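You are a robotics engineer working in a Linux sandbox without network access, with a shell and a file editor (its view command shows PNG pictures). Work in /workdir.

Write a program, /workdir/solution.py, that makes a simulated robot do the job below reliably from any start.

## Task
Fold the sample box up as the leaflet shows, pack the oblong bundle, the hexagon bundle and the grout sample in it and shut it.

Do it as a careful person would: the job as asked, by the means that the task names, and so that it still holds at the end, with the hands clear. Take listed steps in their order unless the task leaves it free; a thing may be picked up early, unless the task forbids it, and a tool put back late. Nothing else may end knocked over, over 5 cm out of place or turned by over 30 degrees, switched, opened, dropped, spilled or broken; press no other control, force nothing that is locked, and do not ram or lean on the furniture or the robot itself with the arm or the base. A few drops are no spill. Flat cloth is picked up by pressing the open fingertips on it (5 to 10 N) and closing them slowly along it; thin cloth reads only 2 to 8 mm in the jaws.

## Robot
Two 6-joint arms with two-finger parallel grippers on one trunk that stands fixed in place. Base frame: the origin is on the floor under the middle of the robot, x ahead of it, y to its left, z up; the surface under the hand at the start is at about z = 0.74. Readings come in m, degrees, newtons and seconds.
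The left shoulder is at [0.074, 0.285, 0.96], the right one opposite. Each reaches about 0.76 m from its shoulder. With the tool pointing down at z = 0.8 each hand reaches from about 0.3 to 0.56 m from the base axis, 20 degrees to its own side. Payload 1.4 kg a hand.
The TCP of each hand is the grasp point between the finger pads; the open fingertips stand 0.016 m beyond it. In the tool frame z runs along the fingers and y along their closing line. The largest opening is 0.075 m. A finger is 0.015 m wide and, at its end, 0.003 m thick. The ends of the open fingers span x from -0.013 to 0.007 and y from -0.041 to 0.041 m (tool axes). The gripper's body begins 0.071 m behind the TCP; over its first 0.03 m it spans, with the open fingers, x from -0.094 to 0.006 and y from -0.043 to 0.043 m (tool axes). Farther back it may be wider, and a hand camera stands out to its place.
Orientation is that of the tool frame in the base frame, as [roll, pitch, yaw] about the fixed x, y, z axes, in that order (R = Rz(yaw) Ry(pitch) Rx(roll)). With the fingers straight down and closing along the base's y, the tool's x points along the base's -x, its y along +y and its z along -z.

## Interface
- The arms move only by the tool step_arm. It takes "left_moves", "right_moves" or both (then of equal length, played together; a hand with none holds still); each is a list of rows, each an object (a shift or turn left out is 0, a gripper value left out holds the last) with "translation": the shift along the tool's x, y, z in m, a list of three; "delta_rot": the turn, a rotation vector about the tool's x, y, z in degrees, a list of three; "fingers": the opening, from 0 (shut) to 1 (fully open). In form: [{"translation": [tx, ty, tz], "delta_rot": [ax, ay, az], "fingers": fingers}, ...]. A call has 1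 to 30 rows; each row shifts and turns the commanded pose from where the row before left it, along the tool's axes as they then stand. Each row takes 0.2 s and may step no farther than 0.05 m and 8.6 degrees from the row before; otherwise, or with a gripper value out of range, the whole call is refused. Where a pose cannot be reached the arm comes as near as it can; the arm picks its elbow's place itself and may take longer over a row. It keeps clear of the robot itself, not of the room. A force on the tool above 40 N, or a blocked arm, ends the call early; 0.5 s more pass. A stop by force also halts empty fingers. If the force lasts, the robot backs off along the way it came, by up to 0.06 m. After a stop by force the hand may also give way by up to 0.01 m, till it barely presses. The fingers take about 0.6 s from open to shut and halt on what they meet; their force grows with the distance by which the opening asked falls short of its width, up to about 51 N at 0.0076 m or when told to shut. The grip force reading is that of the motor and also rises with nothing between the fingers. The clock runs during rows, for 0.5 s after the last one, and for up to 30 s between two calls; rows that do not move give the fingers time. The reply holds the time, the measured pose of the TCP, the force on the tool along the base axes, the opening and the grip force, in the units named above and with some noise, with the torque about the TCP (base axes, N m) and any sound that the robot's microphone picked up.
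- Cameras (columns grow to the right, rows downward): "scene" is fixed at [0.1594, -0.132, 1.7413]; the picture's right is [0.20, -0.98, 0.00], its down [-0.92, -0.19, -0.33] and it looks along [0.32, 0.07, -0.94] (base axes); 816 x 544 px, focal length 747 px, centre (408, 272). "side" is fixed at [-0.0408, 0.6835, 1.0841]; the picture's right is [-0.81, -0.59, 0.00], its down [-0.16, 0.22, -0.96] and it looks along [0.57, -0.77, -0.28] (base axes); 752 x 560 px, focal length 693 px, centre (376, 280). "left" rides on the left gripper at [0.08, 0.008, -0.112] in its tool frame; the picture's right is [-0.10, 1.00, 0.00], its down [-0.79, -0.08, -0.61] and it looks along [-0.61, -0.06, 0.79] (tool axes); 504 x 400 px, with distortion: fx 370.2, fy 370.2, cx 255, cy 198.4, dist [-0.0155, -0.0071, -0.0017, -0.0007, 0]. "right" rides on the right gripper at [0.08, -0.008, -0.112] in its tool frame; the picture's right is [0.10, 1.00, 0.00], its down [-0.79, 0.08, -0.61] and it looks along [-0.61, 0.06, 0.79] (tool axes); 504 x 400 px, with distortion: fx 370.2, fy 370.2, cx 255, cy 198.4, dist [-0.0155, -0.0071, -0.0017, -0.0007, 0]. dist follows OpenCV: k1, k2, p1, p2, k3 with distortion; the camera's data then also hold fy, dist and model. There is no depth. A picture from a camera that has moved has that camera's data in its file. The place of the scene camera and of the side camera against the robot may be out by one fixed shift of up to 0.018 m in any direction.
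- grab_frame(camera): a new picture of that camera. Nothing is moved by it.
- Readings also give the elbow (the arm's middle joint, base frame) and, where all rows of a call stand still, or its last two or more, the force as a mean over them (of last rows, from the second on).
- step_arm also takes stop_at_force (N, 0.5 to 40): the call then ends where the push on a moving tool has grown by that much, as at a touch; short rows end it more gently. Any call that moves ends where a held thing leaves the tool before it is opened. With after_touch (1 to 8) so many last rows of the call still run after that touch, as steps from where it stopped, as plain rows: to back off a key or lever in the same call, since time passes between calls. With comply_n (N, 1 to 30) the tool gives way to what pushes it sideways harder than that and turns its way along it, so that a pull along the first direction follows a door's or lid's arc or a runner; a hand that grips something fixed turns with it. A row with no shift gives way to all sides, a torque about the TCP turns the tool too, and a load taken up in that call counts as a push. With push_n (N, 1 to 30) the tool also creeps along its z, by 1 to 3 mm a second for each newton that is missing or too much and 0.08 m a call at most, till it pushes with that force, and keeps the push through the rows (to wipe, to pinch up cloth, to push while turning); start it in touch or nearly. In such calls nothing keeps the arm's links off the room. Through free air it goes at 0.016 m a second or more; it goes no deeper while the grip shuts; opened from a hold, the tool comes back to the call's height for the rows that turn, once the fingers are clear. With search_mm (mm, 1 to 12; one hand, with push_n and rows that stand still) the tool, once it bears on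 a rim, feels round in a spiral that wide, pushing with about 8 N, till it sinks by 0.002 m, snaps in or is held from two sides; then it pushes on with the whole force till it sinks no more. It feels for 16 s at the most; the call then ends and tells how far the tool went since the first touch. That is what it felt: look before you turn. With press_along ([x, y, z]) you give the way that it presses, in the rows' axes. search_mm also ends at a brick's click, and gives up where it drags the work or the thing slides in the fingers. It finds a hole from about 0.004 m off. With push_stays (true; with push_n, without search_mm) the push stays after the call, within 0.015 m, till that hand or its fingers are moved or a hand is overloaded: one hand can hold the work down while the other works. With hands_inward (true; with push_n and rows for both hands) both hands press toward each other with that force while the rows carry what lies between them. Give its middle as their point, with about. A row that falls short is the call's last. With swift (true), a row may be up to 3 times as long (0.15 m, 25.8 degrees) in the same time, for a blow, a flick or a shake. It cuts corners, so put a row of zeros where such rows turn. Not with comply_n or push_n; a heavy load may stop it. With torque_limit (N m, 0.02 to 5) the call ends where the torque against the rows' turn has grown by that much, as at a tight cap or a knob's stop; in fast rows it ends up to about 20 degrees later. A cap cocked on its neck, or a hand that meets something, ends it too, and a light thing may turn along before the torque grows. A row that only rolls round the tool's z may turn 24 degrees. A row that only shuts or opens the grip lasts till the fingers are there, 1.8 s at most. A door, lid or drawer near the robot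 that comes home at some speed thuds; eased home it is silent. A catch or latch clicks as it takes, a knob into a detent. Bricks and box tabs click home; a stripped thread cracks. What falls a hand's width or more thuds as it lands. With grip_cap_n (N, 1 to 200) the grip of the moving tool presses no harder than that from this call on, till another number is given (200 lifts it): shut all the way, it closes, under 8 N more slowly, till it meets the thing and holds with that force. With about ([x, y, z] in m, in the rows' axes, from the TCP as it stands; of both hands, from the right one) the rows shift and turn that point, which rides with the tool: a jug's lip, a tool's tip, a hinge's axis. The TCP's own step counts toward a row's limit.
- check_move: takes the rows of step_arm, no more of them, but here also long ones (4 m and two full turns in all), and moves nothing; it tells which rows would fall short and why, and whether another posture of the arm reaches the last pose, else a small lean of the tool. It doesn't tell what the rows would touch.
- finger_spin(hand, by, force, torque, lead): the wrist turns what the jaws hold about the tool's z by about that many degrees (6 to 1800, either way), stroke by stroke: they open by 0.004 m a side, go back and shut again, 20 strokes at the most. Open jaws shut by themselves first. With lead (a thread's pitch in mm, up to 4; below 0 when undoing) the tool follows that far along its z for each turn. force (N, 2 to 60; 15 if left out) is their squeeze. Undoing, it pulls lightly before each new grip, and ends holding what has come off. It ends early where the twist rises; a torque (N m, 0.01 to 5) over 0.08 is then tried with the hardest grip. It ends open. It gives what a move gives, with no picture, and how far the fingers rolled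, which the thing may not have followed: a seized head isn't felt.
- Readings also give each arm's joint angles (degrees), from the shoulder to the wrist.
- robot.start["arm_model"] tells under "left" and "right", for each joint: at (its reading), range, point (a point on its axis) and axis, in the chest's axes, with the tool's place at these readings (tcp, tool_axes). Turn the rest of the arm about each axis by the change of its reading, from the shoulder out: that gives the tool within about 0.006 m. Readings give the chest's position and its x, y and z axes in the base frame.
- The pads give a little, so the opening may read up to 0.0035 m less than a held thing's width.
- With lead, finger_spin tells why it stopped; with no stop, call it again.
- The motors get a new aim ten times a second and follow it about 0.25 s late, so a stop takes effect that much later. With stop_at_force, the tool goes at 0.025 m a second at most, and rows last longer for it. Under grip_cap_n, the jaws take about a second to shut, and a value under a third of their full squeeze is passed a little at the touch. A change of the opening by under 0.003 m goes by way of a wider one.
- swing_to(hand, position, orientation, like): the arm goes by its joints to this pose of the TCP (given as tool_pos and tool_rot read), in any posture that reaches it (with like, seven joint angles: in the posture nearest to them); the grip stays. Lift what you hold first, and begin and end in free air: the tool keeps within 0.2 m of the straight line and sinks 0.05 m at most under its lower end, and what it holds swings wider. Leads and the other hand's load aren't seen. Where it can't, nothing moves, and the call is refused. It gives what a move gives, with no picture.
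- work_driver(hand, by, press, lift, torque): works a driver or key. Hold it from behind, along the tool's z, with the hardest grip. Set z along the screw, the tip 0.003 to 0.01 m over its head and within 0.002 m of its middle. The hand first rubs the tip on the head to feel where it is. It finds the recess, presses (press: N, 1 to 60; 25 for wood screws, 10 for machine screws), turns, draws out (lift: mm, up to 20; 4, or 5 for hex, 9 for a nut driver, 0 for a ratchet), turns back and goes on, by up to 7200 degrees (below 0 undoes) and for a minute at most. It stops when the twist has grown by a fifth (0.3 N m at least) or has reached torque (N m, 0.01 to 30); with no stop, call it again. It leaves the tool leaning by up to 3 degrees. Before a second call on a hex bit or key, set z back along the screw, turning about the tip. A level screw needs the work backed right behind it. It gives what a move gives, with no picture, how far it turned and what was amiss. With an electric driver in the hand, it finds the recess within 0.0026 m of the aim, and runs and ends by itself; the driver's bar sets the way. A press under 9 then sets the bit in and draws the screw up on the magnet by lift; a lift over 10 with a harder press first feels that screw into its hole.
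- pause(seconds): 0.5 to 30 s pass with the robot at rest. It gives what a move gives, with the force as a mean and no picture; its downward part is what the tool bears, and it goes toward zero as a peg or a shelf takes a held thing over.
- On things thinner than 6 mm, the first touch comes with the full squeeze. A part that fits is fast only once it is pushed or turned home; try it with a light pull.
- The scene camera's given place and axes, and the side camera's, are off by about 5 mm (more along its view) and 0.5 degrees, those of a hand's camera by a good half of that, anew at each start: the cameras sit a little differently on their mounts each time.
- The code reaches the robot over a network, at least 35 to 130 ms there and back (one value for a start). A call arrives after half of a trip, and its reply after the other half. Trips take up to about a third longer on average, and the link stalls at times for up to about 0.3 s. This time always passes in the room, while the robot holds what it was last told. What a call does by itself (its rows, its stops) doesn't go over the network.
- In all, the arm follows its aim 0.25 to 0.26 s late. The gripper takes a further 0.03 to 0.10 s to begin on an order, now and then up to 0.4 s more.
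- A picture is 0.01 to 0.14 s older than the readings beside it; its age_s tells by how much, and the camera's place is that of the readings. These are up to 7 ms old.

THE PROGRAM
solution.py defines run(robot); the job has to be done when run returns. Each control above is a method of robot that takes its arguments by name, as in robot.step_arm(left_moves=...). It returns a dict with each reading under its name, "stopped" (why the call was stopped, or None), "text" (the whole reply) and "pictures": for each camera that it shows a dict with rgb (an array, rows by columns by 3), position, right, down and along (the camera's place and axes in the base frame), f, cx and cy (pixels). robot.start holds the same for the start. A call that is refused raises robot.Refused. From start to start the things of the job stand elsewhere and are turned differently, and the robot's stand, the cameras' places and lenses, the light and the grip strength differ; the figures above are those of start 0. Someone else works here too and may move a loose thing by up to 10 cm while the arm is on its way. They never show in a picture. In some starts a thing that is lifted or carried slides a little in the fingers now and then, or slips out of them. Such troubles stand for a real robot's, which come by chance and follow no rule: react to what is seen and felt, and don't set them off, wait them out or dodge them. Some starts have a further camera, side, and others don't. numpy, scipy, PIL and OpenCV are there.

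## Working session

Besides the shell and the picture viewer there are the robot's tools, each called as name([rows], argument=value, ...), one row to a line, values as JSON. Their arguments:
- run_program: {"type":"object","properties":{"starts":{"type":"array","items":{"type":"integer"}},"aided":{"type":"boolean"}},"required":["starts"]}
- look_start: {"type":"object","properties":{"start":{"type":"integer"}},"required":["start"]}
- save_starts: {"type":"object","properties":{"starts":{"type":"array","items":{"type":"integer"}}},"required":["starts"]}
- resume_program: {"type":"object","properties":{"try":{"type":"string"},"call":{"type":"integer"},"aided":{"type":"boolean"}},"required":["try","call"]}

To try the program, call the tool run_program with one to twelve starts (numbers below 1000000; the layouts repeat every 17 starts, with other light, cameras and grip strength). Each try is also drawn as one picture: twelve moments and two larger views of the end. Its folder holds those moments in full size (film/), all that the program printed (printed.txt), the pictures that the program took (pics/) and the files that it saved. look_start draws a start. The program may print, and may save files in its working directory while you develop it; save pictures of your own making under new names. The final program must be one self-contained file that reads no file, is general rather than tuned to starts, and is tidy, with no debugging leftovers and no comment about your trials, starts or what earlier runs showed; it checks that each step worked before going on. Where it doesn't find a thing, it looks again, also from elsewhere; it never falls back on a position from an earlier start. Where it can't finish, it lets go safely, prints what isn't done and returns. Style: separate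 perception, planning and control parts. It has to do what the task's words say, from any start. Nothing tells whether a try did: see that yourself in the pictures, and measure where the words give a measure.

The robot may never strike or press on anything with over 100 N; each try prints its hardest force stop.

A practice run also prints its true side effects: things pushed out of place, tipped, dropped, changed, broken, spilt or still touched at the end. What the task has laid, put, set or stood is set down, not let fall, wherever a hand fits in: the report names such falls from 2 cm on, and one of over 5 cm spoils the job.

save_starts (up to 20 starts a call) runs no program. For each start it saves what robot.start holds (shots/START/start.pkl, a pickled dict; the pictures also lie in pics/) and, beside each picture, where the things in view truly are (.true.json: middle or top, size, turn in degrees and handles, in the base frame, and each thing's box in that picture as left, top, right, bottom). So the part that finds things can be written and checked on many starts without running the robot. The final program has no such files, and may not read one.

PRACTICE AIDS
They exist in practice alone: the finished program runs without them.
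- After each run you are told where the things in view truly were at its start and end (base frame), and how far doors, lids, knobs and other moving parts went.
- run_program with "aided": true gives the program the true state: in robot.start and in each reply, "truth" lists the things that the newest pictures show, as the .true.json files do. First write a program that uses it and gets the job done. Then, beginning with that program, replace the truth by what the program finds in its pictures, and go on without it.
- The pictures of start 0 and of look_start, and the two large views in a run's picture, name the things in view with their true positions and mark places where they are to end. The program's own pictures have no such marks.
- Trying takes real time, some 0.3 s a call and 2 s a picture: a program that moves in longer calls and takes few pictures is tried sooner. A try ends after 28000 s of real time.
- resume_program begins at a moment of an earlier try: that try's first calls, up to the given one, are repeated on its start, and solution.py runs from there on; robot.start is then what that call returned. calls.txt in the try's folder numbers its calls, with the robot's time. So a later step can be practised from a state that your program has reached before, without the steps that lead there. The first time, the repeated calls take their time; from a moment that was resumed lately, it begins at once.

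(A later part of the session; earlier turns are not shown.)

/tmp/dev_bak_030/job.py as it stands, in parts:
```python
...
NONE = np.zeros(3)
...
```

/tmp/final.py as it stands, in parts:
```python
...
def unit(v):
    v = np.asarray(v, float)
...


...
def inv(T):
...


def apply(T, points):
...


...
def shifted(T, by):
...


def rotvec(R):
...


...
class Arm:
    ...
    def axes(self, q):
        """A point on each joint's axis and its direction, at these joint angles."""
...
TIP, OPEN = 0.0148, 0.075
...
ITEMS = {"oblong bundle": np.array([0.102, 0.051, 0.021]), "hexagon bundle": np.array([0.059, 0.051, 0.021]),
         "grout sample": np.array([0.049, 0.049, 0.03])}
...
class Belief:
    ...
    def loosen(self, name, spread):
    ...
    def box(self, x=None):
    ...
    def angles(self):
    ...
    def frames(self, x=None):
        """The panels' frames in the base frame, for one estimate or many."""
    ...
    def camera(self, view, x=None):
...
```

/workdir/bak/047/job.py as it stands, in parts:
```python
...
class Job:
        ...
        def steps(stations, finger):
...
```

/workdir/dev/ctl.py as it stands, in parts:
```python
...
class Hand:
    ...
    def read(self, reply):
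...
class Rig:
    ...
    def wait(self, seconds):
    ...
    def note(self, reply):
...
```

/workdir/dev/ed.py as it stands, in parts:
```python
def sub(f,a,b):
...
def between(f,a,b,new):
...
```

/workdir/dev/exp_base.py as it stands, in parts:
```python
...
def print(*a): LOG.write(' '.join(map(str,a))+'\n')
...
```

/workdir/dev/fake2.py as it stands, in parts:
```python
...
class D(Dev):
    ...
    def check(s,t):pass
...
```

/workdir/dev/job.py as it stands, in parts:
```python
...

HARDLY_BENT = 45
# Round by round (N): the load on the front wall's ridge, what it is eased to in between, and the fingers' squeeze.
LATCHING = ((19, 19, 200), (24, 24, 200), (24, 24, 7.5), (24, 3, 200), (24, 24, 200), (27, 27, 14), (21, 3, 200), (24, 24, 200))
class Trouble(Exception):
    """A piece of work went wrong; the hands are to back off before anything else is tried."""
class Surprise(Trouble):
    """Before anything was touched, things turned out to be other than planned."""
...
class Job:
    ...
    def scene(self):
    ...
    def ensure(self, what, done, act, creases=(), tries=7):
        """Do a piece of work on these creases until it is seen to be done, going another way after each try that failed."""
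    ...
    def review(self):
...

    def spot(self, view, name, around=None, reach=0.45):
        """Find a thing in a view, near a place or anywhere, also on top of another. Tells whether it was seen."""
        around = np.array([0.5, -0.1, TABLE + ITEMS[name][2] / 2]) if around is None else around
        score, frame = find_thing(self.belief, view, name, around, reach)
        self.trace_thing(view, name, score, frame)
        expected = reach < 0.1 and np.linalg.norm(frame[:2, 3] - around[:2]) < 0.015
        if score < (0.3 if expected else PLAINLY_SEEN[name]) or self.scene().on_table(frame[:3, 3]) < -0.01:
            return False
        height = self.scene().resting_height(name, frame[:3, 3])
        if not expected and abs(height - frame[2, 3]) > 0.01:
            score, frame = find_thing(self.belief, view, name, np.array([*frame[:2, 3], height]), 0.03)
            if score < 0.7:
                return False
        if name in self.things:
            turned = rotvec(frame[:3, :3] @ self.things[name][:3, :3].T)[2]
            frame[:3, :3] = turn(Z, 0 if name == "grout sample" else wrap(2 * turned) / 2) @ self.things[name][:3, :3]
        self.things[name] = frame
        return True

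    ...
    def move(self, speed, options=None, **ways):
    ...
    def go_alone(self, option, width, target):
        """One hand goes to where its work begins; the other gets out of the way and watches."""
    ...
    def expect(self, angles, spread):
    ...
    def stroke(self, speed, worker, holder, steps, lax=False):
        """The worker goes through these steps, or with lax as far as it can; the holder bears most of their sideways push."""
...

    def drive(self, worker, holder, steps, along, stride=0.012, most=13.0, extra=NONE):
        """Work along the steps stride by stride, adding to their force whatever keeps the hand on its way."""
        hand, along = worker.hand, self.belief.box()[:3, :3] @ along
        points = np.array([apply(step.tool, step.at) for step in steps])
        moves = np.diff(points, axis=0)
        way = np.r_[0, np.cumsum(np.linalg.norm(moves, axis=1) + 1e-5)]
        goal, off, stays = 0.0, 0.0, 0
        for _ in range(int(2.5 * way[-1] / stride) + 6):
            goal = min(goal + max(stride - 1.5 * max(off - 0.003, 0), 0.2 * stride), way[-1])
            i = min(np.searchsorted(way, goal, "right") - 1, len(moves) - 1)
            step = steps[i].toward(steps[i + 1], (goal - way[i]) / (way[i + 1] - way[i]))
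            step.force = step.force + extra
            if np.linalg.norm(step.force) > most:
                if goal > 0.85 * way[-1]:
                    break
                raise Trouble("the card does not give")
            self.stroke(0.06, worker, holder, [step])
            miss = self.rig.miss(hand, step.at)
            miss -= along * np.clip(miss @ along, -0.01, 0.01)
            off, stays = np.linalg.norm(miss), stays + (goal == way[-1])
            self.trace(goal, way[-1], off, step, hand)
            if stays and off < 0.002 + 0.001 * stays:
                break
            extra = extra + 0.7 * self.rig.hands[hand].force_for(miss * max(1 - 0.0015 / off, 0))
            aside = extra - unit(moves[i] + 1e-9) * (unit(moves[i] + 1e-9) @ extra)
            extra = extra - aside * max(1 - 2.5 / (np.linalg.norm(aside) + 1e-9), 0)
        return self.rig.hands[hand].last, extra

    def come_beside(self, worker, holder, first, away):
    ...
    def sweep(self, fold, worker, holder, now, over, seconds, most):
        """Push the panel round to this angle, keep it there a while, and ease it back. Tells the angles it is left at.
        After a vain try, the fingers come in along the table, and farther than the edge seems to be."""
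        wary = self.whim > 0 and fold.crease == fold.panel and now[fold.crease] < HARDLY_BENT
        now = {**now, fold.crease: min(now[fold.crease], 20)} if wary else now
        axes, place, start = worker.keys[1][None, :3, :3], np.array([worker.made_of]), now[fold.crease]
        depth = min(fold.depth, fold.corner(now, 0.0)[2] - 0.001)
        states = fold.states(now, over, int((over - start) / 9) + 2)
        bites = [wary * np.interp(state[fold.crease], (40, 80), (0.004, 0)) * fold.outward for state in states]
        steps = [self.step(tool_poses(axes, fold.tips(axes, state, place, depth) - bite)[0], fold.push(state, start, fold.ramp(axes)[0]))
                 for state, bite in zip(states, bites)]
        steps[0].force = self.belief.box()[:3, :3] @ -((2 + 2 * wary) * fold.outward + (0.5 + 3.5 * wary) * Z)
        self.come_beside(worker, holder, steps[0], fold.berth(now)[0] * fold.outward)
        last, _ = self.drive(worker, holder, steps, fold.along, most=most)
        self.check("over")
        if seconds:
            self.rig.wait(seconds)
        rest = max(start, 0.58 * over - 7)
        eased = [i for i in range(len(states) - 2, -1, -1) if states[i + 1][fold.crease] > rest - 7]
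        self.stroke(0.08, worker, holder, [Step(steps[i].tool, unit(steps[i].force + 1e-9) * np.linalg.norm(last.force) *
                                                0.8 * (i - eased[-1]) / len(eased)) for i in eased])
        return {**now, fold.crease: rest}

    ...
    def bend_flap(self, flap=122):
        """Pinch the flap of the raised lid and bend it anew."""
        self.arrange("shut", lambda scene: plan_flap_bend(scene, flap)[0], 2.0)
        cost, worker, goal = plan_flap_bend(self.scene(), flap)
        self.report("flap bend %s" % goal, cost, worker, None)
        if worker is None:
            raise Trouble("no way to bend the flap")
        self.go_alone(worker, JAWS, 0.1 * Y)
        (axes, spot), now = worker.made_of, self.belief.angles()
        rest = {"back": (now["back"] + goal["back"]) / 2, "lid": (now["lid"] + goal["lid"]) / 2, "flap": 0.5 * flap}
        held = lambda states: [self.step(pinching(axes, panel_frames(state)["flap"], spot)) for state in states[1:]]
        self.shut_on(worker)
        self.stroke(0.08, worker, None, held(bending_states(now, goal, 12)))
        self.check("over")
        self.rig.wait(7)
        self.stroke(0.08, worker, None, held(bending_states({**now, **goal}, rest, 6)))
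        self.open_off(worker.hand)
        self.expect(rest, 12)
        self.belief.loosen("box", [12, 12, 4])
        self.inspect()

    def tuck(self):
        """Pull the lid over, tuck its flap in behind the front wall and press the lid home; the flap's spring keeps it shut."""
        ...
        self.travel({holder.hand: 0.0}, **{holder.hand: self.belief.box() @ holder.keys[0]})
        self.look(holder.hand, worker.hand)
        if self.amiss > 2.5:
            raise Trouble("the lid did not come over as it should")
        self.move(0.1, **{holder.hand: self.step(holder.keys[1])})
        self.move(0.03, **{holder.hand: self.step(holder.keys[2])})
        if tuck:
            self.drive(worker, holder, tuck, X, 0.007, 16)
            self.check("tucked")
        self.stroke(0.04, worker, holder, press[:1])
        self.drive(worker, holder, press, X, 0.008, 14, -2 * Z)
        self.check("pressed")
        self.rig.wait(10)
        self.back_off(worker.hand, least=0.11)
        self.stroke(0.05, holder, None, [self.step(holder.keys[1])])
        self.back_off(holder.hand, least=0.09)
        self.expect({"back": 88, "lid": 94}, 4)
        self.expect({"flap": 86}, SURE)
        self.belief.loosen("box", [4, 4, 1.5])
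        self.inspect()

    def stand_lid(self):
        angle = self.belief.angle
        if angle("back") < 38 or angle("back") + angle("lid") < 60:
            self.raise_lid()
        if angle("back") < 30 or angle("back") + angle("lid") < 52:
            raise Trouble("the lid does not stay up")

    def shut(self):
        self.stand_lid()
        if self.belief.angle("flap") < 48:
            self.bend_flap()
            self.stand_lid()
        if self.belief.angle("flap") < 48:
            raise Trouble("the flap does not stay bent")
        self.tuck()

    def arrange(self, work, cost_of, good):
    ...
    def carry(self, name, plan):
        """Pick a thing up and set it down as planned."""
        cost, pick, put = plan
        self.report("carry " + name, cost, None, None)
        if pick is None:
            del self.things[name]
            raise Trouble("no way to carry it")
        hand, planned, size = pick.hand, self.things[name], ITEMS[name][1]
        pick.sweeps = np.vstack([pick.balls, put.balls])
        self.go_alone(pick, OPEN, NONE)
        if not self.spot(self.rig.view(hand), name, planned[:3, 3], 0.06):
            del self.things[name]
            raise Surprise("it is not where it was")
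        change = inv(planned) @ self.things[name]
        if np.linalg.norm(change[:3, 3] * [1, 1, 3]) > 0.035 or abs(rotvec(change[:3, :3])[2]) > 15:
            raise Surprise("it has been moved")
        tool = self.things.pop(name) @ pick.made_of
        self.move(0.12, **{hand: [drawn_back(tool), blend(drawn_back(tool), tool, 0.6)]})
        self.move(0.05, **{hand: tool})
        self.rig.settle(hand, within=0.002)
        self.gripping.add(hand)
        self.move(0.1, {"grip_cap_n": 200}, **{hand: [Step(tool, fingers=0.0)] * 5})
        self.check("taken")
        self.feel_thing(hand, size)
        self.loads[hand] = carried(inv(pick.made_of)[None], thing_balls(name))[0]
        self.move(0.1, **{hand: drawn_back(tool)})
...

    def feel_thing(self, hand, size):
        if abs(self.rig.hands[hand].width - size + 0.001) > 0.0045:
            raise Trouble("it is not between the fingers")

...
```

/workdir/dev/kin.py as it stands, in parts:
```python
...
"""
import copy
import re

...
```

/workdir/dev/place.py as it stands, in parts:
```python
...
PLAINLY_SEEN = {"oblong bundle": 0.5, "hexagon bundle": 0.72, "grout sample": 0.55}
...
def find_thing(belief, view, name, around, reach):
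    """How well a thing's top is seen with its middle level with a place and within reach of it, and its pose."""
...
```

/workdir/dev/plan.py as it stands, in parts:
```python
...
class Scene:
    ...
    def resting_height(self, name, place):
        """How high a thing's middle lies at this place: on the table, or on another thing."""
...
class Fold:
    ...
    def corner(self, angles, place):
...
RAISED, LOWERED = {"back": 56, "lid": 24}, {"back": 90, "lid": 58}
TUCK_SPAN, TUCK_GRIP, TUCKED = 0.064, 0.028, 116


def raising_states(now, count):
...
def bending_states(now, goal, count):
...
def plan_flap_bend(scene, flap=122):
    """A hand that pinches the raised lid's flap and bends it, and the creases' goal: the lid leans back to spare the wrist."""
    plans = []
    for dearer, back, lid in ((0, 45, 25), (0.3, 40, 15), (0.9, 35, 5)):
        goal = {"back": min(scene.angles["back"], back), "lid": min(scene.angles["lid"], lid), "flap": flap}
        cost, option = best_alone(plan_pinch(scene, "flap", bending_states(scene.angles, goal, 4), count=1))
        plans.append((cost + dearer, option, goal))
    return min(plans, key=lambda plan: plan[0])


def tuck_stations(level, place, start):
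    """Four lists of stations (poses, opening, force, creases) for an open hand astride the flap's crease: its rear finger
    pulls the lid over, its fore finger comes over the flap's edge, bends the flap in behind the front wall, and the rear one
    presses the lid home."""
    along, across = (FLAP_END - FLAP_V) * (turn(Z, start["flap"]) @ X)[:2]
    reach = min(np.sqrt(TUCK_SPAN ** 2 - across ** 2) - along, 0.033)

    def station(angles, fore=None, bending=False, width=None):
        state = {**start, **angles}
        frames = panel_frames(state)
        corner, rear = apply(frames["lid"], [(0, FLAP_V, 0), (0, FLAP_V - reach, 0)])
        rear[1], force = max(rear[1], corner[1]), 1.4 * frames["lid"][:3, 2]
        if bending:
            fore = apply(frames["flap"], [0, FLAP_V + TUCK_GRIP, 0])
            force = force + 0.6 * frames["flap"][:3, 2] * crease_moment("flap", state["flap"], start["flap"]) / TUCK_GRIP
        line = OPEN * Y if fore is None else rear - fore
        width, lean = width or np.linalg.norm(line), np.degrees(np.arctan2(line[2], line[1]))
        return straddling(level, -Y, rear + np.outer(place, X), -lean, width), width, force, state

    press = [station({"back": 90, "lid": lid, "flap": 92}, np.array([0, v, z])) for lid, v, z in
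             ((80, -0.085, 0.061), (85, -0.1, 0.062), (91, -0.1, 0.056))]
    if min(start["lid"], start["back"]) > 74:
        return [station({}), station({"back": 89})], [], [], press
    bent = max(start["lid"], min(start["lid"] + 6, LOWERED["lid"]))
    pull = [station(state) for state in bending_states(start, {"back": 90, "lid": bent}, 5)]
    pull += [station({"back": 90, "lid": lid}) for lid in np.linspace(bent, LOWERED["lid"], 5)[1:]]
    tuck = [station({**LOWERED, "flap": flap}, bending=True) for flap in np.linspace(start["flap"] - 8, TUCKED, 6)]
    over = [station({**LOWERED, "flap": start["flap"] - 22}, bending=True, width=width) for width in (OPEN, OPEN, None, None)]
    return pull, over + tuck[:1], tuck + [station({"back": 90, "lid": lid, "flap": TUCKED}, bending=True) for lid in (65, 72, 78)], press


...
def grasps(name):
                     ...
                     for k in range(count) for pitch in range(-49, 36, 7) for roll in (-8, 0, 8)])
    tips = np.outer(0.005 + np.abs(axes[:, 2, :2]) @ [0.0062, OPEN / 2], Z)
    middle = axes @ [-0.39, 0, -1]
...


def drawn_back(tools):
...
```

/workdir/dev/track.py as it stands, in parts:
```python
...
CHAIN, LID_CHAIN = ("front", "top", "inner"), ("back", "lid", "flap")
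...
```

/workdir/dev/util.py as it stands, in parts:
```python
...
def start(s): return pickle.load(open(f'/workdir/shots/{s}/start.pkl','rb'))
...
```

```bash
cd /workdir; for r in 040_start11 041_start3 041_start7; do f=runs/$r/log.txt; n=$(grep -n "PLAN .* tuck" $f | head -1| cut -d: -f1); echo == $r; tail -n +$n $f | grep -v "^   [0-9]* [0-9]*/" | cut -c1-130 | head -24; done; f=runs/040_start11/log.txt;  n=$(grep -n "PLAN .* tuck" $f | sed -n 2p| cut -d: -f1); tail -n +$n $f | head -22 | cut -c1-120
```

```text
== 040_start11
PLAN 979 tuck 2.12 r c=2.11 at=-30.0 tilt=14 az=-180 x=180 | l c=0.02 at=-30.0 tilt=0 az=-180 x=-150
982 LOOK left NO [395.5 -98.6  10.2] ([0.401, -0.092], 11.0, 0) front=90 top=93/93 inner=86/86 back=6/6 lid=-3/-3 flap=20/20 near=
983 LOOK right ok [395.4 -98.4  10.2] ([0.401, -0.092], 11.0, 0) front=90 top=93/93 inner=86/86 back=6/6 lid=-3/-3 flap=20/20 near
984 LOOK scene ok [395.7 -98.4  10.2] ([0.401, -0.092], 11.0, 0) front=90 top=93/93 inner=86/86 back=6/6 lid=-3/-3 flap=20/20 near
  CHECK 1060 over back=5 2
1063 LOOK left ok [396.1 -97.8  10.3] ([0.401, -0.092], 11.0, 0) front=90/90 top=93/93 inner=86/86 back=5/5 lid=-3/-3 flap=20 near
1064 LOOK right ok [396.3 -98.6  10.4] ([0.401, -0.092], 11.0, 0) front=89/90 top=93/93 inner=86/86 back=5/5 lid=-3/-3 flap=20 nea
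1065 LOOK scene ok [395.8 -97.5  10.2] ([0.401, -0.092], 11.0, 0) front=90/90 top=93/93 inner=86/86 back=5/5 lid=-3/-3 flap=20 nea
  >> 1068 ['right hand out of reach, approached as far as the arm can: row 3 (row 3: the arm would meet the other arm; short by 0.
shutting the lid: a move was stopped: out of reach
1072 LOOK left ok [395.8 -98.   10.4] ([0.401, -0.092], 11.0, 0) front=90/90 top=93/93 inner=86/86 back=5/5 lid=-3/-3 flap=20 near
1073 LOOK right ok [395.8 -98.3  10.5] ([0.401, -0.092], 11.0, 0) front=89/90 top=93/93 inner=86/86 back=5/5 lid=-3/-3 flap=20 nea
1074 LOOK scene ok [395.8 -97.4  10.2] ([0.401, -0.092], 11.0, 0) front=90/90 top=93/93 inner=86/86 back=5/5 lid=-3/-3 flap=20 nea
PLAN 1074 raise 0.23 l c=0.23 at=0.0 tilt=16 az=90 x=-137 | -
1077 LOOK right NO [395.8 -97.4  10.2] ([0.401, -0.092], 11.0, 0) front=90/90 top=93/93 inner=86/86 back=5/5 lid=-3/-3 flap=20/20 
1078 LOOK left ok [395.8 -97.4  10.2] ([0.401, -0.092], 11.0, 0) front=90/90 top=93/93 inner=86/86 back=5/5 lid=-3/-3 flap=20/20 n
1079 LOOK scene ok [395.8 -97.7  10.2] ([0.401, -0.092], 11.0, 0) front=89/90 top=93/93 inner=86/86 back=5/5 lid=-3/-3 flap=20/20 
  CHECK 1150 over  2
1154 LOOK left ok [396.3 -97.5  10.2] ([0.401, -0.093], 10.0, 0) front=90/90 top=93/93 inner=86/86 back=5/5 lid=-3/-3 flap=19/19 n
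1155 LOOK right NO [396.3 -97.5  10.2] ([0.401, -0.093], 10.0, 0) front=90/90 top=93/93 inner=86/86 back=5/5 lid=-3/-3 flap=19/19 
1156 LOOK scene ok [396.1 -99.7  10.2] ([0.401, -0.093], 10.0, 0) front=89/90 top=93/93 inner=86/86 back=5/5 lid=-3/-3 flap=19/19 
PLAN 1156 tuck inf - | -
shutting the lid: no way to shut the lid
1158 LOOK left ok [ 395.6 -100.    10.1] ([0.401, -0.093], 10.0, 0) front=90/90 top=93/93 inner=86/86 back=5 lid=-3/-3 flap=19/19 
== 041_start3
PLAN 895 tuck 2.04 r c=2.01 at=-30.0 tilt=28 az=-180 x=180 | l c=0.02 at=-30.0 tilt=0 az=-180 x=-150
900 LOOK lrs 89-0 89-26 174-0 AMISS 1.0** box 6 -2 -1 
  CHECK 920 over nw=102 2
925 LOOK lrs 40-0 52-0 84-0  box 6 -1 -1 back=92/90 lid=65/66
  CHECK 940 tucked back=87 flap=109 lid=86 nw=102 2 l: w=0.0 miss=[ 3.  2. -2.] r: w=40.7 miss=[ 7. -0.  0.]
  CHECK 949 pressed back=88 flap=86 lid=94 nw=102 2 l: w=0.0 miss=[-0.  0. -0.] r: w=59.7 miss=[ 9. -0. -0.]
958 LOOK lrs 220-0 131-0 129-0  box 5 -2 -1 back=86/88 lid=87/94 nw=93/102 fw=93/98
PLAN 958 tuck 0.30 r c=0.21 at=-30.0 tilt=7 az=-180 x=180 | l c=0.08 at=-30.0 tilt=12 az=60 x=179
963 LOOK lrs 195-0 63-26 108-0 AMISS 1.3** box 5 -2 -1 lid=87/94 nw=93/102 fw=93/98
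  CHECK 967 over fw=98 lid=94 nw=102 2 r: w=74.5 miss=[2. 1. 2.]
972 LOOK lrs 96-1 41-0 65-0  box 5 -2 -1 back=89/88 lid=90/94 nw=93/102
  CHECK 982 pressed lid=94 nw=102 2 l: w=0.0 miss=[ 3. -0.  1.] r: w=61.4 miss=[ 4. -0.  0.]
991 LOOK lrs 215-1 134-0 130-0  box 5 -2 -1 back=86/88 lid=87/94 nw=93/102 fw=93/98
PLAN 991 tuck 0.32 r c=0.12 at=0.0 tilt=14 az=-180 x=180 | l c=0.07 at=0.0 tilt=12 az=60 x=-120
996 LOOK lrs 202-0 43-26 112-0 AMISS 1.6** box 4 -2 -1 lid=85/94 flap=90/86 nw=93/102
  CHECK 1002 over fw=98 flap=86 lid=94 nw=102 2 r: w=74.5 miss=[6. 2. 2.]
1007 LOOK lrs 36-1 41-8 67-1  box 4 -2 -1 back=91/88 lid=88/94 flap=90/86 nw=93/102
  CHECK 1017 pressed back=88 fbe=90 flap=85 lid=94 nbe=90 nw=102 2 l: w=0.0 miss=[-0.  1.  1.] r: w=61.3 miss=[ 7. -0.  2.]
1026 LOOK lrs 222-0 132-0 131-0  box 5 -2 -1 back=86/88 lid=87/94 nw=93/102 fw=93/98
PLAN 1026 tuck 0.24 r c=0.19 at=0.0 tilt=14 az=-180 x=180 | l c=0.05 at=0.0 tilt=12 az=90 x=-151
1031 LOOK lrs 196-0 49-21 109-0 AMISS 1.2** box 5 -3 0 lid=87/94 nw=93/102
  CHECK 1037 over fw=98 flap=86 lid=94 nw=102 2 r: w=74.7 miss=[6. 2. 4.]
1042 LOOK lrs 63-0 15-5 76-1  box 4 -2 -1 back=91/88 lid=87/94 nbe=84/90 nw=93/102 fbe=85/90
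  CHECK 1052 pressed back=88 fbe=90 flap=86 lid=94 nbe=90 nw=102 2 l: w=0.3 miss=[-0. -1.  2.] r: w=61.7 miss=[6. 1. 1.]
== 041_start7
PLAN 920 tuck 2.38 r c=2.34 at=-30.0 tilt=28 az=-180 x=180 | l c=0.04 at=-30.0 tilt=12 az=120 x=-150
925 LOOK lrs 93-0 111-9 133-0  box 3 -16 -2 nw=110/103
  CHECK 945 over inner=92 nw=103 2
950 LOOK lrs 46-2 73-14 78-0  box 3 -15 -2 back=91/90 lid=63/64 nw=110/103
  CHECK 969 tucked back=87 flap=14 inner=93 lid=90 nw=102 2 l: w=0.0 miss=[ 1. -2.  2.] r: w=37.9 miss=[ 1.  3. -2.]
  CHECK 978 pressed back=88 flap=5 inner=93 lid=91 nw=102 2 l: w=0.0 miss=[ 0. -4.  2.] r: w=61.4 miss=[ 4.  0. -5.]
987 LOOK lrs 127-27 78-17 72-22 AMISS 1.0** box 2 -16 -1 back=27 lid=86/55 flap=14/29 fw=91/98
992 LOOK lrs 82-47 128-16 86-21 AMISS 2.0** box 2 -17 -2 back=27/51 lid=83/55 flap=6/29 fw=92/98
997 LOOK lrs 92-36 95-0 102-2 AMISS 1.4** box 2 -17 -2 lid=62/55 flap=8/29 nbe=89 fbe=89 fw=99/98
PLAN 997 tuck 1.36 r c=1.19 at=0.0 tilt=21 az=-180 x=180 | l c=0.17 at=0.0 tilt=24 az=90 x=-125
1003 LOOK lrs 94-7 120-32 87-1 AMISS 1.0** box 2 -17 -2 lid=60/55 flap=16/29 nbe=89/89 fbe=88/89
shutting the lid: the card does not give
1024 LOOK lrs 63-1 105-17 63-11  box 0 -1 -2 back=76/53 lid=37/57 flap=16/29 nbe=87/89 nw=128/103~7 fbe=86 fw=98/99
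1029 LOOK lrs 82-37 108-17 81-28 AMISS 1.5** box 1 -17 -3 back=68/53 lid=38/57 flap=62/29 nbe=87/89 nw=103/103 fbe=85
1034 LOOK lrs 83-28 99-9 84-0 AMISS 1.2** box 1 -17 -2 back=60/53 lid=46/57 flap=46/29 nbe=87/89~6 nw=104/103 fbe=87 fw=99/99
PLAN 1034 tuck 0.87 r c=0.72 at=-30.0 tilt=21 az=-180 x=180 | l c=0.15 at=-30.0 tilt=12 az=90 x=180
1040 LOOK lrs 89-39 88-8 76-0 AMISS 1.5** box 1 -17 -2 back=58/53 lid=48/57 flap=45/29 nbe=87/89 fbe=88/89
shutting the lid: the card does not give
1061 LOOK lrs 86-0 75-1 42-0 AMISS 1.1** box 0 -17 -2 back=59/52 lid=49/56 flap=45/29~20 nbe=95/89~5 nw=114/103 fbe=93 fw=100/99
1066 LOOK lrs 93-0 154-8 125-0 * box 1 -18 -2 flap=27/29 nbe=95/89~7 fbe=93~6 fw=101/99
1071 LOOK lrs 47-0 85-1 103-0  box 0 -19 -2 nbe=95~7 fbe=93/89~6 fw=100/99
PLAN 1071 tuck 0.58 r c=0.52 at=0.0 tilt=21 az=-180 x=180 | l c=0.06 at=0.0 tilt=12 az=120 x=-150
1077 LOOK lrs 91-0 86-2 84-0  box 1 -19 -2 nbe=95/89 fbe=93/89
shutting the lid: the card does not give
PLAN 1156 tuck inf - | -
shutting the lid: no way to shut the lid
1158 LOOK left ok [ 395.6 -100.    10.1] ([0.401, -0.093], 10.0, 0) front=90/90 top=93/93 inner=86/86 back=5 lid=-3/-3 f
1159 LOOK right NO [ 395.6 -100.    10.1] ([0.401, -0.093], 10.0, 0) front=90/90 top=93/93 inner=86/86 back=5 lid=-3/-3 
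PLAN 1159 raise 0.24 l c=0.24 at=0.0 tilt=16 az=90 x=-137 | -
1162 LOOK right NO [ 395.6 -100.    10.1] ([0.401, -0.093], 10.0, 0) front=90/90 top=93/93 inner=86/86 back=5/5 lid=-3/-
1163 LOOK left ok [395.2 -99.6  10.1] ([0.401, -0.093], 10.0, 0) front=90/90 top=93/93 inner=86/86 back=5/5 lid=-3/-3 fl
   1167 15/391 at 5 287 18 FF [-0.  -0.1  0.2] miss -5 -0 -2 w0 | 4 -3 19 102 98
   1169 30/391 at 4 281 32 FF [ 0.  -0.2  0.3] miss -4 1 -1 w0 | 4 -3 19 102 98
   1171 45/391 at 3 275 46 FF [ 0.  -0.3  0.4] miss -3 2 -1 w0 | 4 -3 19 102 98
   1173 60/391 at 4 270 61 FF [ 0.  -0.4  0.5] miss -4 2 -2 w0 | 4 -3 19 102 98
   1175 75/391 at 4 263 76 FF [ 0.  -0.5  0.4] miss -4 3 -3 w0 | 4 -3 19 102 98
   1177 88/391 at 4 259 87 FF [ 0.1 -0.4  0. ] miss -4 2 -2 w0 | 4 -3 19 102 98
   1179 103/391 at 4 251 100 FF [ 0.1 -0.4 -0.1] miss -4 1 -3 w0 | 4 -3 19 102 98
   1181 118/391 at 3 241 110 FF [ 0.2 -0.5 -0.6] miss -3 2 -2 w0 | 4 -3 19 102 98
   1183 133/391 at 4 230 121 FF [ 0.2 -0.5 -0.8] miss -4 3 -1 w0 | 4 -3 19 102 98
   1185 148/391 at 2 222 131 FF [ 0.2 -0.4 -0.9] miss -2 1 -0 w0 | 4 -3 19 102 98
   1187 163/391 at 3 212 141 FF [ 0.2 -0.5 -1. ] miss -3 0 0 w0 | 4 -3 19 102 98
   1189 178/391 at 3 199 149 FF [ 0.2 -0.6 -1. ] miss -3 1 1 w0 | 4 -3 19 102 98
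   1191 193/391 at 2 186 155 FF [ 0.2 -0.6 -1.1] miss -2 1 1 w0 | 4 -3 19 102 98
   1193 208/391 at 3 173 161 FF [ 0.2 -0.6 -1.1] miss -3 1 2 w0 | 4 -3 19 102 98
   1195 223/391 at 3 159 168 FF [ 0.2 -0.5 -1. ] miss -3 1 2 w0 | 4 -3 19 102 98
```

```bash
cd /workdir; sed -n '/^class View/,/^def fit_fingers/p' dev/see.py | grep -n -A22 "def __init__\|def leave_out" | cut -c1-190 | head -64; grep -n -A10 "^def record" dev/devh.py | cut -c1-260; sed -n '/^def plan_pinch/,/^def ear_states/p' dev/plan.py; sed -n '/^def top_view/,/^def best_fit/p;/^def find_thing/,$p' dev/place.py; cat dev/x_unbend.py; sed -n '/def regain/,/^    def [a-z]*(self, [a-z]*, /p' dev/ctl.py | head -32; sed -n '/^HANDY/,/^def standing/p' dev/plan.py | cut -c1-150 | tail -8
```

```text
4:    def __init__(self, name, picture, joints=None, cast=(0.0, 1.0)):
5-        self.name, self.joints, self.rgb = name, joints, picture["rgb"]
6-        axes = np.array([picture[k] for k in ("right", "down", "along")], float).T
7-        self.given = pose(Rot.from_matrix(axes).as_matrix(), picture["position"])
8-        self.f, self.centre = picture["f"], np.array([picture["cx"], picture["cy"]]) - 0.5
9-        self.focal = np.array([self.f, picture.get("fy", self.f)])
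10-        self.dist = np.array(picture.get("dist", np.zeros(5)), float)
11-        self.size = np.array(self.rgb.shape[1::-1])
12-        smooth = cv2.GaussianBlur(self.rgb.astype(np.float32), (0, 0), 0.7)
13-        self.warmth = smooth[..., 0] - smooth[..., 2]
14-        self.tint = np.float32((np.log(smooth[..., 0] + 12) - np.log(smooth[..., 2] + 12) - cast[0]) * cast[1])
15-        self.light = np.log(smooth.mean(2) + 12)
16-        self.green = np.log(smooth[..., 1] + 12) - np.log(smooth[..., 0] + 12) / 2 - np.log(smooth[..., 2] + 12) / 2
17-        self.card = cv2.morphologyEx(np.uint8(self.tint > 0.2), cv2.MORPH_CLOSE, np.ones((5, 5))) > 0
18-        self.lines, self.table = self.find_lines(), (self.tint < -0.15) & ~self.card
19-        self.kind, self.arms = np.float32(self.card) - self.table, np.zeros_like(self.card)
20-
21:    def leave_out(self, camera, arms, things):
22-        """Given what may stand before the box, 'kind' is 1 on card, -1 where the box is surely not, and else 0."""
23-        arms, things = self.covered(camera, arms), self.covered(camera, things)
24-        self.arms = arms
25-        blue = ~self.card & ~things & (self.tint < -0.28)
26-        self.table = blue & ~arms
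27-        self.kind = np.float32(self.card) - (blue & (self.light > 4.2) | ~self.card & ~things & ~arms & ((self.light > 4.0) | (self.tint < -0.15)))
28-
29-    def covered(self, camera, balls):
30-        pixels, depth = self.project(camera, balls[:, :3])
31-        mask = np.zeros(self.card.shape, np.uint8)
32-        for centre, far, radius in zip(pixels, depth, balls[:, 3]):
33-            if far > 0.02:
34-                cv2.circle(mask, tuple(centre.astype(int).tolist()), int(self.f * (1.2 * radius + 0.006 * far) / far) + 2, 1, -1)
35-        return cv2.morphologyEx(mask, cv2.MORPH_CLOSE, np.ones((17, 17))) > 0
36-
37-    def find_lines(self):
38-        """How sharply the card's brightness changes: high along cut edges and where one panel stands before another."""
39-        red, inner = np.log(self.rgb[..., 0] + np.float32(25)), cv2.erode(np.float32(self.card), np.ones((3, 3)))
40-        blur = lambda image, by: cv2.GaussianBlur(image * inner, (0, 0), by) / (cv2.GaussianBlur(inner, (0, 0), by) + 1e-3)
41-        size = 1.0 if self.name in HANDS else 0.7
42-        return blur(np.abs(blur(red, 0.7 * size) - blur(red, 2.2 * size)), 1.6 * size) * inner
43-
--
83:    def __init__(self, spacing=0.004):
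84-        self.names = list(PANELS)
85-        rings = [(i, PANELS[n][3]) for i, n in enumerate(self.names)] + [(0, s[::-1]) for s in SLOTS]
86-        rows = []
87-        for panel, ring in rings:
88-            for a, b in zip(ring, np.roll(ring, -1, 0)):
89-                count = int(np.linalg.norm(b - a) / spacing)
90-                t = unit(b - a + 1e-12)
91-                rows += [(panel, *(a + (b - a) * (i + 0.5) / count), t[1], -t[0]) for i in range(count)]
92-        rows = np.array(rows)
93-        self.panel, self.point, self.out = rows[:, 0].astype(int), rows[:, 1:3], rows[:, 3:5]
94-        self.hulls = []
95-        for name in self.names:
96-            hull = cv2.convexHull(np.float32(PANELS[name][3]))[:, 0].astype(float)
97-            normal = unit(np.roll(hull, -1, 0) - hull)[:, ::-1] * [1, -1]
98-            self.hulls.append((normal, (normal * hull).sum(1)))
99-        beyond = self.point + 0.0007 * self.out
100-        self.free = ~np.any([self.inside(i, beyond) & (self.panel != i) for i in range(len(self.names))], 0)
101-        self.corners = [np.vstack([at_height(PANELS[name][3], z) for z in (0, CARD)]) for name in self.names]
102-        self.carried_by = {}
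103-        for crease in CREASES:
104-            family = {crease}
105-            for name, (parent, *_) in PANELS.items():
41:def record(rig,views,before,T):
42-    spy=rig.robot;b=rig.belief
43-    for v in views: cv2.imwrite(f'o{spy.n:04d}_{v.name}.jpg',overlay(b,v)[...,::-1],[cv2.IMWRITE_JPEG_QUALITY,92])
44-    pickle.dump(dict(views=[{**{k:x for k,x in v.__dict__.items() if k in('name','joints','rgb','given','f','centre','focal','dist','size')},'kind':np.int8(v.kind),'table':v.table,'cast':rig.casts[v.name][1]} for v in views],before=before,after=(b.mean,b.co
45-    t=T.get('sample box');box=''
46-    if t:
47-        e=b.get('box')-[*1000*np.array(t['centre'][:2]),t['yaw']];box='box %d %d %d'%tuple(np.round(e))+(' TILT %d'%t['tilt'] if t['tilt']>1 else '')
48-    ang=' '.join(f"{short(c)}={b.angle(c):.0f}"+(f"/{T[c]['now']:.0f}" if c in T else '')+('~%d'%b.spread(c)[0] if b.spread(c)>5 else '') for c in CREASES if before[1][b.part[c],b.part[c]]>2.9**2 or c in T and abs(T[c]['now']-b.angle(c))>(6 if c in b.locked
49-    print(spy.n,'LOOK',''.join(v.name[0] for v in views),' '.join('%d-%d'%p for p in zip(*LAST[1])),('AMISS %.1f'%LAST[0] if LAST[0]>1 else '')+'*'*(LAST[2]-1),box,ang)
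def plan_pinch(scene, crease, states, jaws=JAWS, twist=np.eye(4), shifts=(), pitches=range(-36, 37, 9), count=12):
    """Hands that come down over a standing panel, perhaps askew, and hold it through these states or shifts of the box."""
    fold, depth = FOLDS[crease], 0.02
    grips = np.array([aim(-fold.outward, s * fold.along) @ turn(Y, pitch) for s in (-1, 1) for pitch in pitches])
    axes, place = np.repeat(grips, len(fold.places), 0), np.tile(fold.places, len(grips))
    spots = fold.edge - depth * fold.outward + np.outer(place, fold.along)
    first, *frames = [panel_frames({**scene.angles, **state})[fold.panel] for state in [{}] + states]
    keys = np.stack([pinching(axes, first @ twist, spots + out * fold.outward) for out in (depth + 0.025, 0)] +
                    [pinching(axes, frame, spots) for frame in frames + [shift @ first for shift in shifts]], 1)
    met = [crease] + [name for name in fold.family if scene.angles[name] < 20]
    checks = [(jaws, None, ()), (jaws, None, met)] + [(CARD, state, met) for state in states]
    checks += [(JAWS, None, PANELS)] * len(shifts)
    return options(scene, keys, checks, (axes[:, :, 2] @ fold.along) ** 2, list(zip(axes, spots)), count=count)


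def ear_states(ear, first, goal, count):
def top_view(belief, view, grid, *images):
    """The images laid onto a grid; what the camera doesn't see is not a number."""
    pixels, depth = view.project(belief.camera(view), grid)
    return [np.where(depth > 0.02, view.sample(image, pixels), np.nan) for image in images]


def best_fit(layers, grid, yaws, allowed=True):
def find_thing(belief, view, name, around, reach):
    """How well a thing's top is seen with its middle level with a place and within reach of it, and its pose."""
    height, found, yaws = ITEMS[name][2], around, np.arange(0, 180, 10)
    for cell, span in ((0.002, reach), (0.0007, 0.006)):
        grid = level_grid(found[:2] - span - 0.065, found[:2] + span + 0.065, cell, around[2] + height / 2)
        maps = colour_maps(belief, view, grid)
        score, frame = best_fit([(maps[colour], rings) for colour, rings in TOPS[name].items()], grid, yaws,
                                np.abs(grid - found)[..., :2].max(2) < span)
        found, yaws = frame[:3, 3], rotvec(frame[:3, :3])[2] + np.arange(-8, 9, 2)
    return score, shifted(frame, -height / 2 * Z)

Dev0=Job
class Unbend(Dev0):
    def shut_lid(s):
        if int(abs(s.spy.start['left_tool_pos'][0])*10000)%2:
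            try: s.stand_lid();s.bend_flap(-15)
            except Trouble as t: print('TEST',t);s.get_clear();s.inspect()
        Dev0.shut_lid(s)
Job=Unbend
    def regain(self, unsure):
        """Make the measured poses the commanded ones; for the hands that aren't unsure, the robot has done so already."""
        self.unsure = set(unsure)
        for hand in self.hands.values():
            hand.command = hand.reading
        for name, hand in self.hands.items():
            if name in self.unsure:
                angles = Rot.from_matrix(hand.command[:3, :3]).as_euler("xyz", degrees=True).tolist()
                try:
                    self.note(self.robot.swing_to(hand=name, position=hand.command[:3, 3].tolist(), orientation=angles, like=hand.posture))
                    self.unsure.discard(name)
                except self.robot.Refused as refusal:
                    print("the %s arm's command is uncertain: %s" % (name, refusal))
            hand.aimed, hand.way, hand.trim, hand.last = hand.joints, np.zeros(6), np.zeros(6), Step(self.tool(name))

    def learn_friction(self, name):
        """After a free move: what each joint still lacks tells its friction in the direction it came from."""
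        hand = self.hands[name]
        lack = np.clip(hand.aimed - hand.joints + hand.trim, -0.6, 0.6)
        hand.lag += 0.3 * lack * np.array([hand.way < -0.99, hand.way > 0.99])
        hand.trim -= 0.3 * lack * (np.abs(hand.way) > 0.99)

    def miss(self, name, point=(0, 0, TIP)):
    "lid": [(0.39, -0.07, 0), (0.39, 0.0, -15)],
    "back": [(0.41, -0.07, 5), (0.41, 0.0, 20)],
    "pack": [(0.38, -0.04, 20), (0.37, 0.05, 30)],
    "shut": [(0.38, -0.11, 10), (0.38, -0.04, 35)],
}


def standing(stands):
```

```bash
cd /workdir; python3 - <<'E'
exec(open('/workdir/dev/ed.py').read())
sub('plan','''TUCK_SPAN, TUCK_GRIP, TUCKED = 0.064, 0.028, 116
''','''TUCK_SPAN, TUCK_GRIP, TUCKED = 0.064, 0.028, 116
CURLED_LID, WINGS_INSIDE = 40, 74
''')
sub('plan','''    """A hand that pinches the raised lid's flap and bends it, and the creases' goal: the lid leans back to spare the wrist."""
    plans = []
    for dearer, back, lid in ((0, 45, 25), (0.3, 40, 15), (0.9, 35, 5)):
''','''    """A hand that pinches the raised lid's flap and bends it, and the creases' goal: the lid leans back to spare the wrist.
    A curled lid is laid flat on the table, which straightens its crease."""
    plans, leans = [], [(0, 2, 0)] if scene.angles["lid"] > CURLED_LID else [(0, 45, 25), (0.3, 40, 15), (0.9, 35, 5)]
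    for dearer, back, lid in leans:
''')
sub('plan','''    presses the lid home."""''','''    presses the lid home. The fore finger gives the flap free only once the lid is well down."""''')
sub('plan','''    def station(angles, fore=None, bending=False, width=None):''','''    def station(angles, fore=None, bending=False, width=None, push=NONE):''')
sub('plan','''max(rear[1], corner[1]), 1.4 * frames["lid"][:3, 2]''','''max(rear[1], corner[1]), 1.4 * frames["lid"][:3, 2] + push''')
sub('plan','''    press = [station({"back": 90, "lid": lid, "flap": 92}, np.array([0, v, z])) for lid, v, z in
             ((80, -0.085, 0.061), (85, -0.1, 0.062), (91, -0.1, 0.056))]
    if min(start["lid"], start["back"]) > 74:
        return [station({}), station({"back": 89})], [], [], press
''','''    press = [station({"back": 90, "lid": lid, "flap": 92}, np.array([0, v, z]), push=inward * Y - 2 * Z) for lid, v, z, inward in
             ((82, -0.07, 0.062, 2.5), (83, -0.085, 0.062, 0), (86, -0.1, 0.062, 0), (91, -0.1, 0.056, 0))]
    if min(start["lid"], start["back"]) > WINGS_INSIDE:
        return [station({}), station({"back": 89})], [], [], press[1:]
''')
sub('job','''            self.check("tucked")
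        self.stroke(0.04, worker, holder, press[:1])
        self.drive(worker, holder, press, X, 0.008, 14, -2 * Z)
''','''            self.check("tucked")
            self.stroke(0.03, worker, holder, [press.pop(0)] * 3)
            self.check("closed")
        self.stroke(0.04, worker, holder, press[:1])
        self.drive(worker, holder, press, X, 0.008, 14)
''')
sub('job','''    def drive(self, worker, holder, steps, along, stride=0.012, most=13.0, extra=NONE):''','''    def drive(self, worker, holder, steps, along, stride=0.012, most=13.0):''')
sub('job','''        goal, off, stays = 0.0, 0.0, 0
''','''        goal, off, stays, extra = 0.0, 0.0, 0, NONE
''')
sub('job','''        return self.rig.hands[hand].last, extra
''','''        return self.rig.hands[hand].last
''')
sub('job','''last, _ = self.drive(''','''last = self.drive(''')
sub('job','''        self.stroke(0.08, worker, None, held(bending_states(now, goal, 12)))
        self.check("over")
        self.rig.wait(7)
''','''        steps = held(bending_states(now, goal, 12))
        steps[-1].force = -2.5 * Z * (now["lid"] > CURLED_LID)
        self.stroke(0.08, worker, None, steps)
        self.check("over")
        self.rig.wait(10)
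''')
sub('job','''    def shut(self):
        self.stand_lid()
        if self.belief.angle("flap") < 48:
            self.bend_flap()
            self.stand_lid()
        if self.belief.angle("flap") < 48:
            raise Trouble("the flap does not stay bent")
        self.tuck()
''','''    def will_tuck(self):
        """The flap has to be bent well, and the lid hardly: the wings of a curled lid would catch on the back ears."""
        angle = self.belief.angle
        return angle("flap") >= 48 and (angle("lid") <= CURLED_LID or angle("back") > WINGS_INSIDE)

    def shut(self):
        self.review()
        self.stand_lid()
        if not self.will_tuck():
            self.bend_flap()
            self.stand_lid()
        if not self.will_tuck():
            raise Trouble("the lid and its flap do not stay as they were bent")
        self.tuck()

    def is_shut(self):
        """The lid is seen to lie level, and from above none of the samples is to be seen any more."""
        if self.belief.angle("back") + self.belief.angle("lid") < 166 or self.amiss >= 2:
            return False
        view, middle = self.rig.view("scene"), apply(self.belief.box(), 0.014 * Z)
        if any(find_thing(self.belief, view, name, middle, 0.35)[0] > PLAINLY_SEEN[name] for name in ITEMS):
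            self.expect(RAISED, 30)
            self.belief.loosen("box", [40, 40, 15])
            return False
        return True
''')
sub('job','''        angle = self.belief.angle
        self.ensure("shutting the lid", lambda: angle("back") + angle("lid") > 166 and self.amiss < 2, self.shut, LID_CHAIN, 7)''','''        self.ensure("shutting the lid", self.is_shut, self.shut, LID_CHAIN, 8)''')
# grazing views
sub('job','''        height = self.scene().resting_height(name, frame[:3, 3])
''','''        if reach > 0.1 and self.sight(view, frame)[2] > -GRAZING:
            return False
        height = self.scene().resting_height(name, frame[:3, 3])
''')
sub('job','''    def spot(self, view, name, around=None, reach=0.45):''','''    def sight(self, view, frame):
        return unit(frame[:3, 3] - self.belief.camera(view)[:3, 3])

    def spot(self, view, name, around=None, reach=0.45):''')
sub('job','''HARDLY_BENT = 45
''','''HARDLY_BENT, GRAZING = 45, np.sin(np.radians(30))
''')
between('job','''        hand, planned, size = pick.hand''','''        self.move(0.12, **{hand: [drawn_back(tool), blend''','''        hand, size = pick.hand, ITEMS[name][1]
        pick.sweeps = np.vstack([pick.balls, put.balls])
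        self.go_alone(pick, OPEN, NONE)
        tool = self.aim_at(name, hand) @ pick.made_of
''')
sub('job','''    def feel_thing(self, hand, size):''','''    def aim_at(self, name, hand):
        """A thing's pose for the hand that is about to take it. A grazing view tells its height better than its distance."""
        planned, view = self.things[name], self.rig.view(hand)
        seen = self.spot(view, name, planned[:3, 3], 0.06)
        frame = self.things.pop(name)
        change = inv(planned) @ frame
        if not seen or np.linalg.norm(change[:3, 3] * [1, 1, 3]) > 0.035 or abs(rotvec(change[:3, :3])[2]) > 15:
            raise Surprise("it is not where it was")
        sight = self.sight(view, frame)
        beyond = np.clip(sight @ (frame - planned)[:3, 3], -0.02, 0.01)
        return shifted(frame, -beyond * sight * (sight[2] > -GRAZING))

    def feel_thing(self, hand, size):''')
sub('plan','''np.outer(0.005 + np.abs(axes[:, 2, :2])''','''np.outer(0.0035 + np.abs(axes[:, 2, :2])''')
sub('ctl','''                try:
                    self.note(self.robot.swing_to(''','''                with contextlib.suppress(self.robot.Refused):
                    self.note(self.robot.swing_to(''')
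sub('ctl','''                except self.robot.Refused as refusal:
                    print("the %s arm's command is uncertain: %s" % (name, refusal))
''','')
sub('kin','import copy\n','import contextlib\nimport copy\n')
E
sed -n '/def carry/,/self.move(0.05/p' dev/job.py; cat dev/ed.py; grep -n "unsure" dev/ctl.py | cut -c1-170; cat dev/off.py | head -20; cat dev/fk.sh; cat dev/fake2.py | head -50
```

```text
    def carry(self, name, plan):
        """Pick a thing up and set it down as planned."""
        cost, pick, put = plan
        self.report("carry " + name, cost, None, None)
        if pick is None:
            del self.things[name]
            raise Trouble("no way to carry it")
        hand, size = pick.hand, ITEMS[name][1]
        pick.sweeps = np.vstack([pick.balls, put.balls])
        self.go_alone(pick, OPEN, NONE)
        tool = self.aim_at(name, hand) @ pick.made_of
        self.move(0.12, **{hand: [drawn_back(tool), blend(drawn_back(tool), tool, 0.6)]})
        self.move(0.05, **{hand: tool})
def sub(f,a,b):
    f='/workdir/dev/'+f+'.py';s=open(f).read();assert s.count(a)==1,(f,a,s.count(a));open(f,'w').write(s.replace(a,b))
def between(f,a,b,new):
    f='/workdir/dev/'+f+'.py';s=open(f).read();assert s.count(a)==1,(f,a,s.count(a));i=s.index(a);j=s.index(b,i+1);open(f,'w').write(s[:i]+new+s[j:])
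84:        self.clicks, self.bumps, self.unsure = 0, 0, set()
181:    def regain(self, unsure):
182:        """Make the measured poses the commanded ones; for the hands that aren't unsure, the robot has done so already."""
183:        self.unsure = set(unsure)
187:            if name in self.unsure:
191:                    self.unsure.discard(name)
import sys,glob,pickle;sys.path.insert(0,'/workdir/dev')
from util import *
for f in('kin','model','shape','see','track','place','plan','ctl'): exec(open(f'/workdir/dev/{f}.py').read())
np.set_printoptions(precision=1,suppress=True,linewidth=200)
class R_:pass
def rig0(s):
    r=R_();r.start=start(s if s<57 else s%17);return Rig(r)
def load(run,n,cam='*'):
    f=glob.glob(f'/workdir/runs/{run:03d}_*/v{n:03d}_{cam}.pkl')[0];d=pickle.load(open(f,'rb'));v=d['view']
    G=v['given'];view=View(v['name'],dict(rgb=v['rgb'],right=G[:3,0],down=G[:3,1],along=G[:3,2],position=G[:3,3],f=v['f'],fy=v['focal'][1],cx=v['centre'][0]+.5,cy=v['centre'][1]+.5,dist=v['dist']),v['joints'])
    return view,d
SITES=pickle.load(open('/workdir/dev/sites.pkl','rb'))
def scene0(s,at=None,free=False,**angles):
    rig=rig0(s);T=truth(s);t=T['sample box'];at=at or (*t['centre'][:2],t['yaw'])
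    table,leaf=SITES[s%17];things={k:pose(turn(Z,T[k]['yaw']),T[k]['centre']) for k in ITEMS}
    if free: table=(pose(p=(1,-.6,TABLE)),np.array([.9,1.6]));leaf=pose(p=(1.2,0,TABLE));things={}
    return Scene({h:rig.hands[h].arm for h in HANDS},np.array(rig.robot.start['pictures']['scene']['position']),table,leaf,things,pose(turn(Z,at[2]),[at[0],at[1],TABLE]),{**dict.fromkeys(CREASES,0.0),**{k.replace('_',' '):v for k,v in angles.items()}})
def say(o):
    if o is None: return '-'
    R=o.keys[1][:3,:3];return f"{o.hand[0]} c={o.cost:.2f} at={np.round(np.array(o.made_of[1] if isinstance(o.made_of,tuple) else o.made_of)*1000)} tilt={tilt_of(R):.0f} az={np.degrees(np.arctan2(-R[1,2],-R[0,2])):.0f} x={np.degrees(np.arctan2(R[1,0],R[0,0])):.0f}"
#!/bin/bash
cd /workdir/dev; export OMP_NUM_THREADS=1; for s in "$@"; do python3 fake.py $s 2>&1 | tail -3 & done; wait
for s in "$@"; do grep -v "LOOK\|CHECK\|SPOT\|DONE\|survey" /tmp/dry$s/log.txt | sed 's/ [lr] c=.*//; s/ - | -//; s/PLAN [0-9]* //; s/ bundle//; s/ sample//; s/ 150 lead [0-9]*//' | cut -c1-60 | tr '\n' ';'; echo; tail -1 /tmp/dry$s/log.txt; done
# dry run of solution.py with an ideal robot (no contacts, no pictures): finds crashes
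import sys,os;os.makedirs('/tmp/dry',exist_ok=True);os.chdir('/tmp/dry');sys.path.insert(0,'/workdir/dev')
from util import start,truth
exec(open('/workdir/solution.py').read())
S=int(sys.argv[1])
class Fake:
    class Refused(Exception):pass
    def __init__(s):
        s.start=start(S);s.r={k:v for k,v in s.start.items() if k!='pictures'};s.r.update(text='time_s: 0',stopped=None,pictures={})
        s.T={h:pose(Rot.from_euler('xyz',s.r[h+'_tool_rot'],degrees=True).as_matrix(),s.r[h+'_tool_pos']) for h in HANDS}
    def step_arm(s,**kw):
        for h in HANDS:
            for r in kw.get(h+'_moves',[]):
                assert np.linalg.norm(r['translation'])<=.05 and np.linalg.norm(r['delta_rot'])<=8.6
                s.T[h]=s.T[h]@pose(Rot.from_rotvec(r['delta_rot'],degrees=True).as_matrix(),r['translation']);s.r[h+'_width']=max(r['fingers']*OPEN,s.min)
            H=J.rig.hands[h];T=H.arm.forward(H.aimed)
            s.r[h+'_tool_pos']=T[:3,3];s.r[h+'_tool_rot']=Rot.from_matrix(T[:3,:3]).as_euler('xyz',degrees=True)
        s.r['time_s']+=.5+.2*len(kw.get('left_moves') or kw.get('right_moves'));return s.r
    min=0.002
    def check_move(s,**kw): return dict(text='time_s: 0')
    def pause(s,seconds): s.r['time_s']+=seconds;return s.r
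    def grab_frame(s,camera): return dict(text='time_s: 0',pictures=s.start['pictures'])
class D(Dev):
    def look(s,*c):
        for k in s.belief.unsure(2): s.set(**{k:s.belief.angle(k)})
        if s.lifting and len(c)==2 and s.spy.n>s.lifting[1]+8: s.set(**({s.lifting[0]:16} if s.lifting[0]!='front' else dict(top=6,inner=15)))
    lifting=None
    def check(s,t):pass
    def trace(s,*a):pass
    def spot(s,v,n,*a):
        if n not in s.things and len(a)==3: s.things[n]=pose(p=a[0])
        if n not in s.things: t=truth(S)[n];s.things[n]=pose(turn(Z,t['yaw']),t['centre'])
        return True
    def feel_thing(s,*a):pass
    def set_down(s,h): print("SETDOWN")
    def set(s,**k):
        for a,v in k.items(): s.belief.reset(a,v,.3)
    def lift(s,c): s.lifting=(c,s.spy.n);Dev.lift(s,c);s.lifting=None
    def fold(s,c,o,*a): Dev.fold(s,c,o,*a);s.set(**{c:{'near':87,'far':87,'front':33,'back':48,'flap':60}.get(c,100)})
    def turn_ear(s,c): Dev.turn_ear(s,c);s.set(**{c:85})
    def roll_front(s): Dev.roll_front(s);s.set(front=90,top=81,inner=98)
    def lift_lid(s): Dev.lift_lid(s);s.set(back=16,lid=2)
    def shut(s): Dev.shut(s);s.set(back=90,lid=90)
J=D(Fake())
J.survey();J.clear_room();import pickle;sc=J.scene();exec(open("/workdir/dev/plot.py").read());plot([sc]);print(sc.table,sc.things);pickle.dump((sc.table,sc.leaflet,sc.things,sc.box),open("/tmp/sc.pkl","wb"))
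try: pass
except Failure as e: print('FAILURE',e)
```

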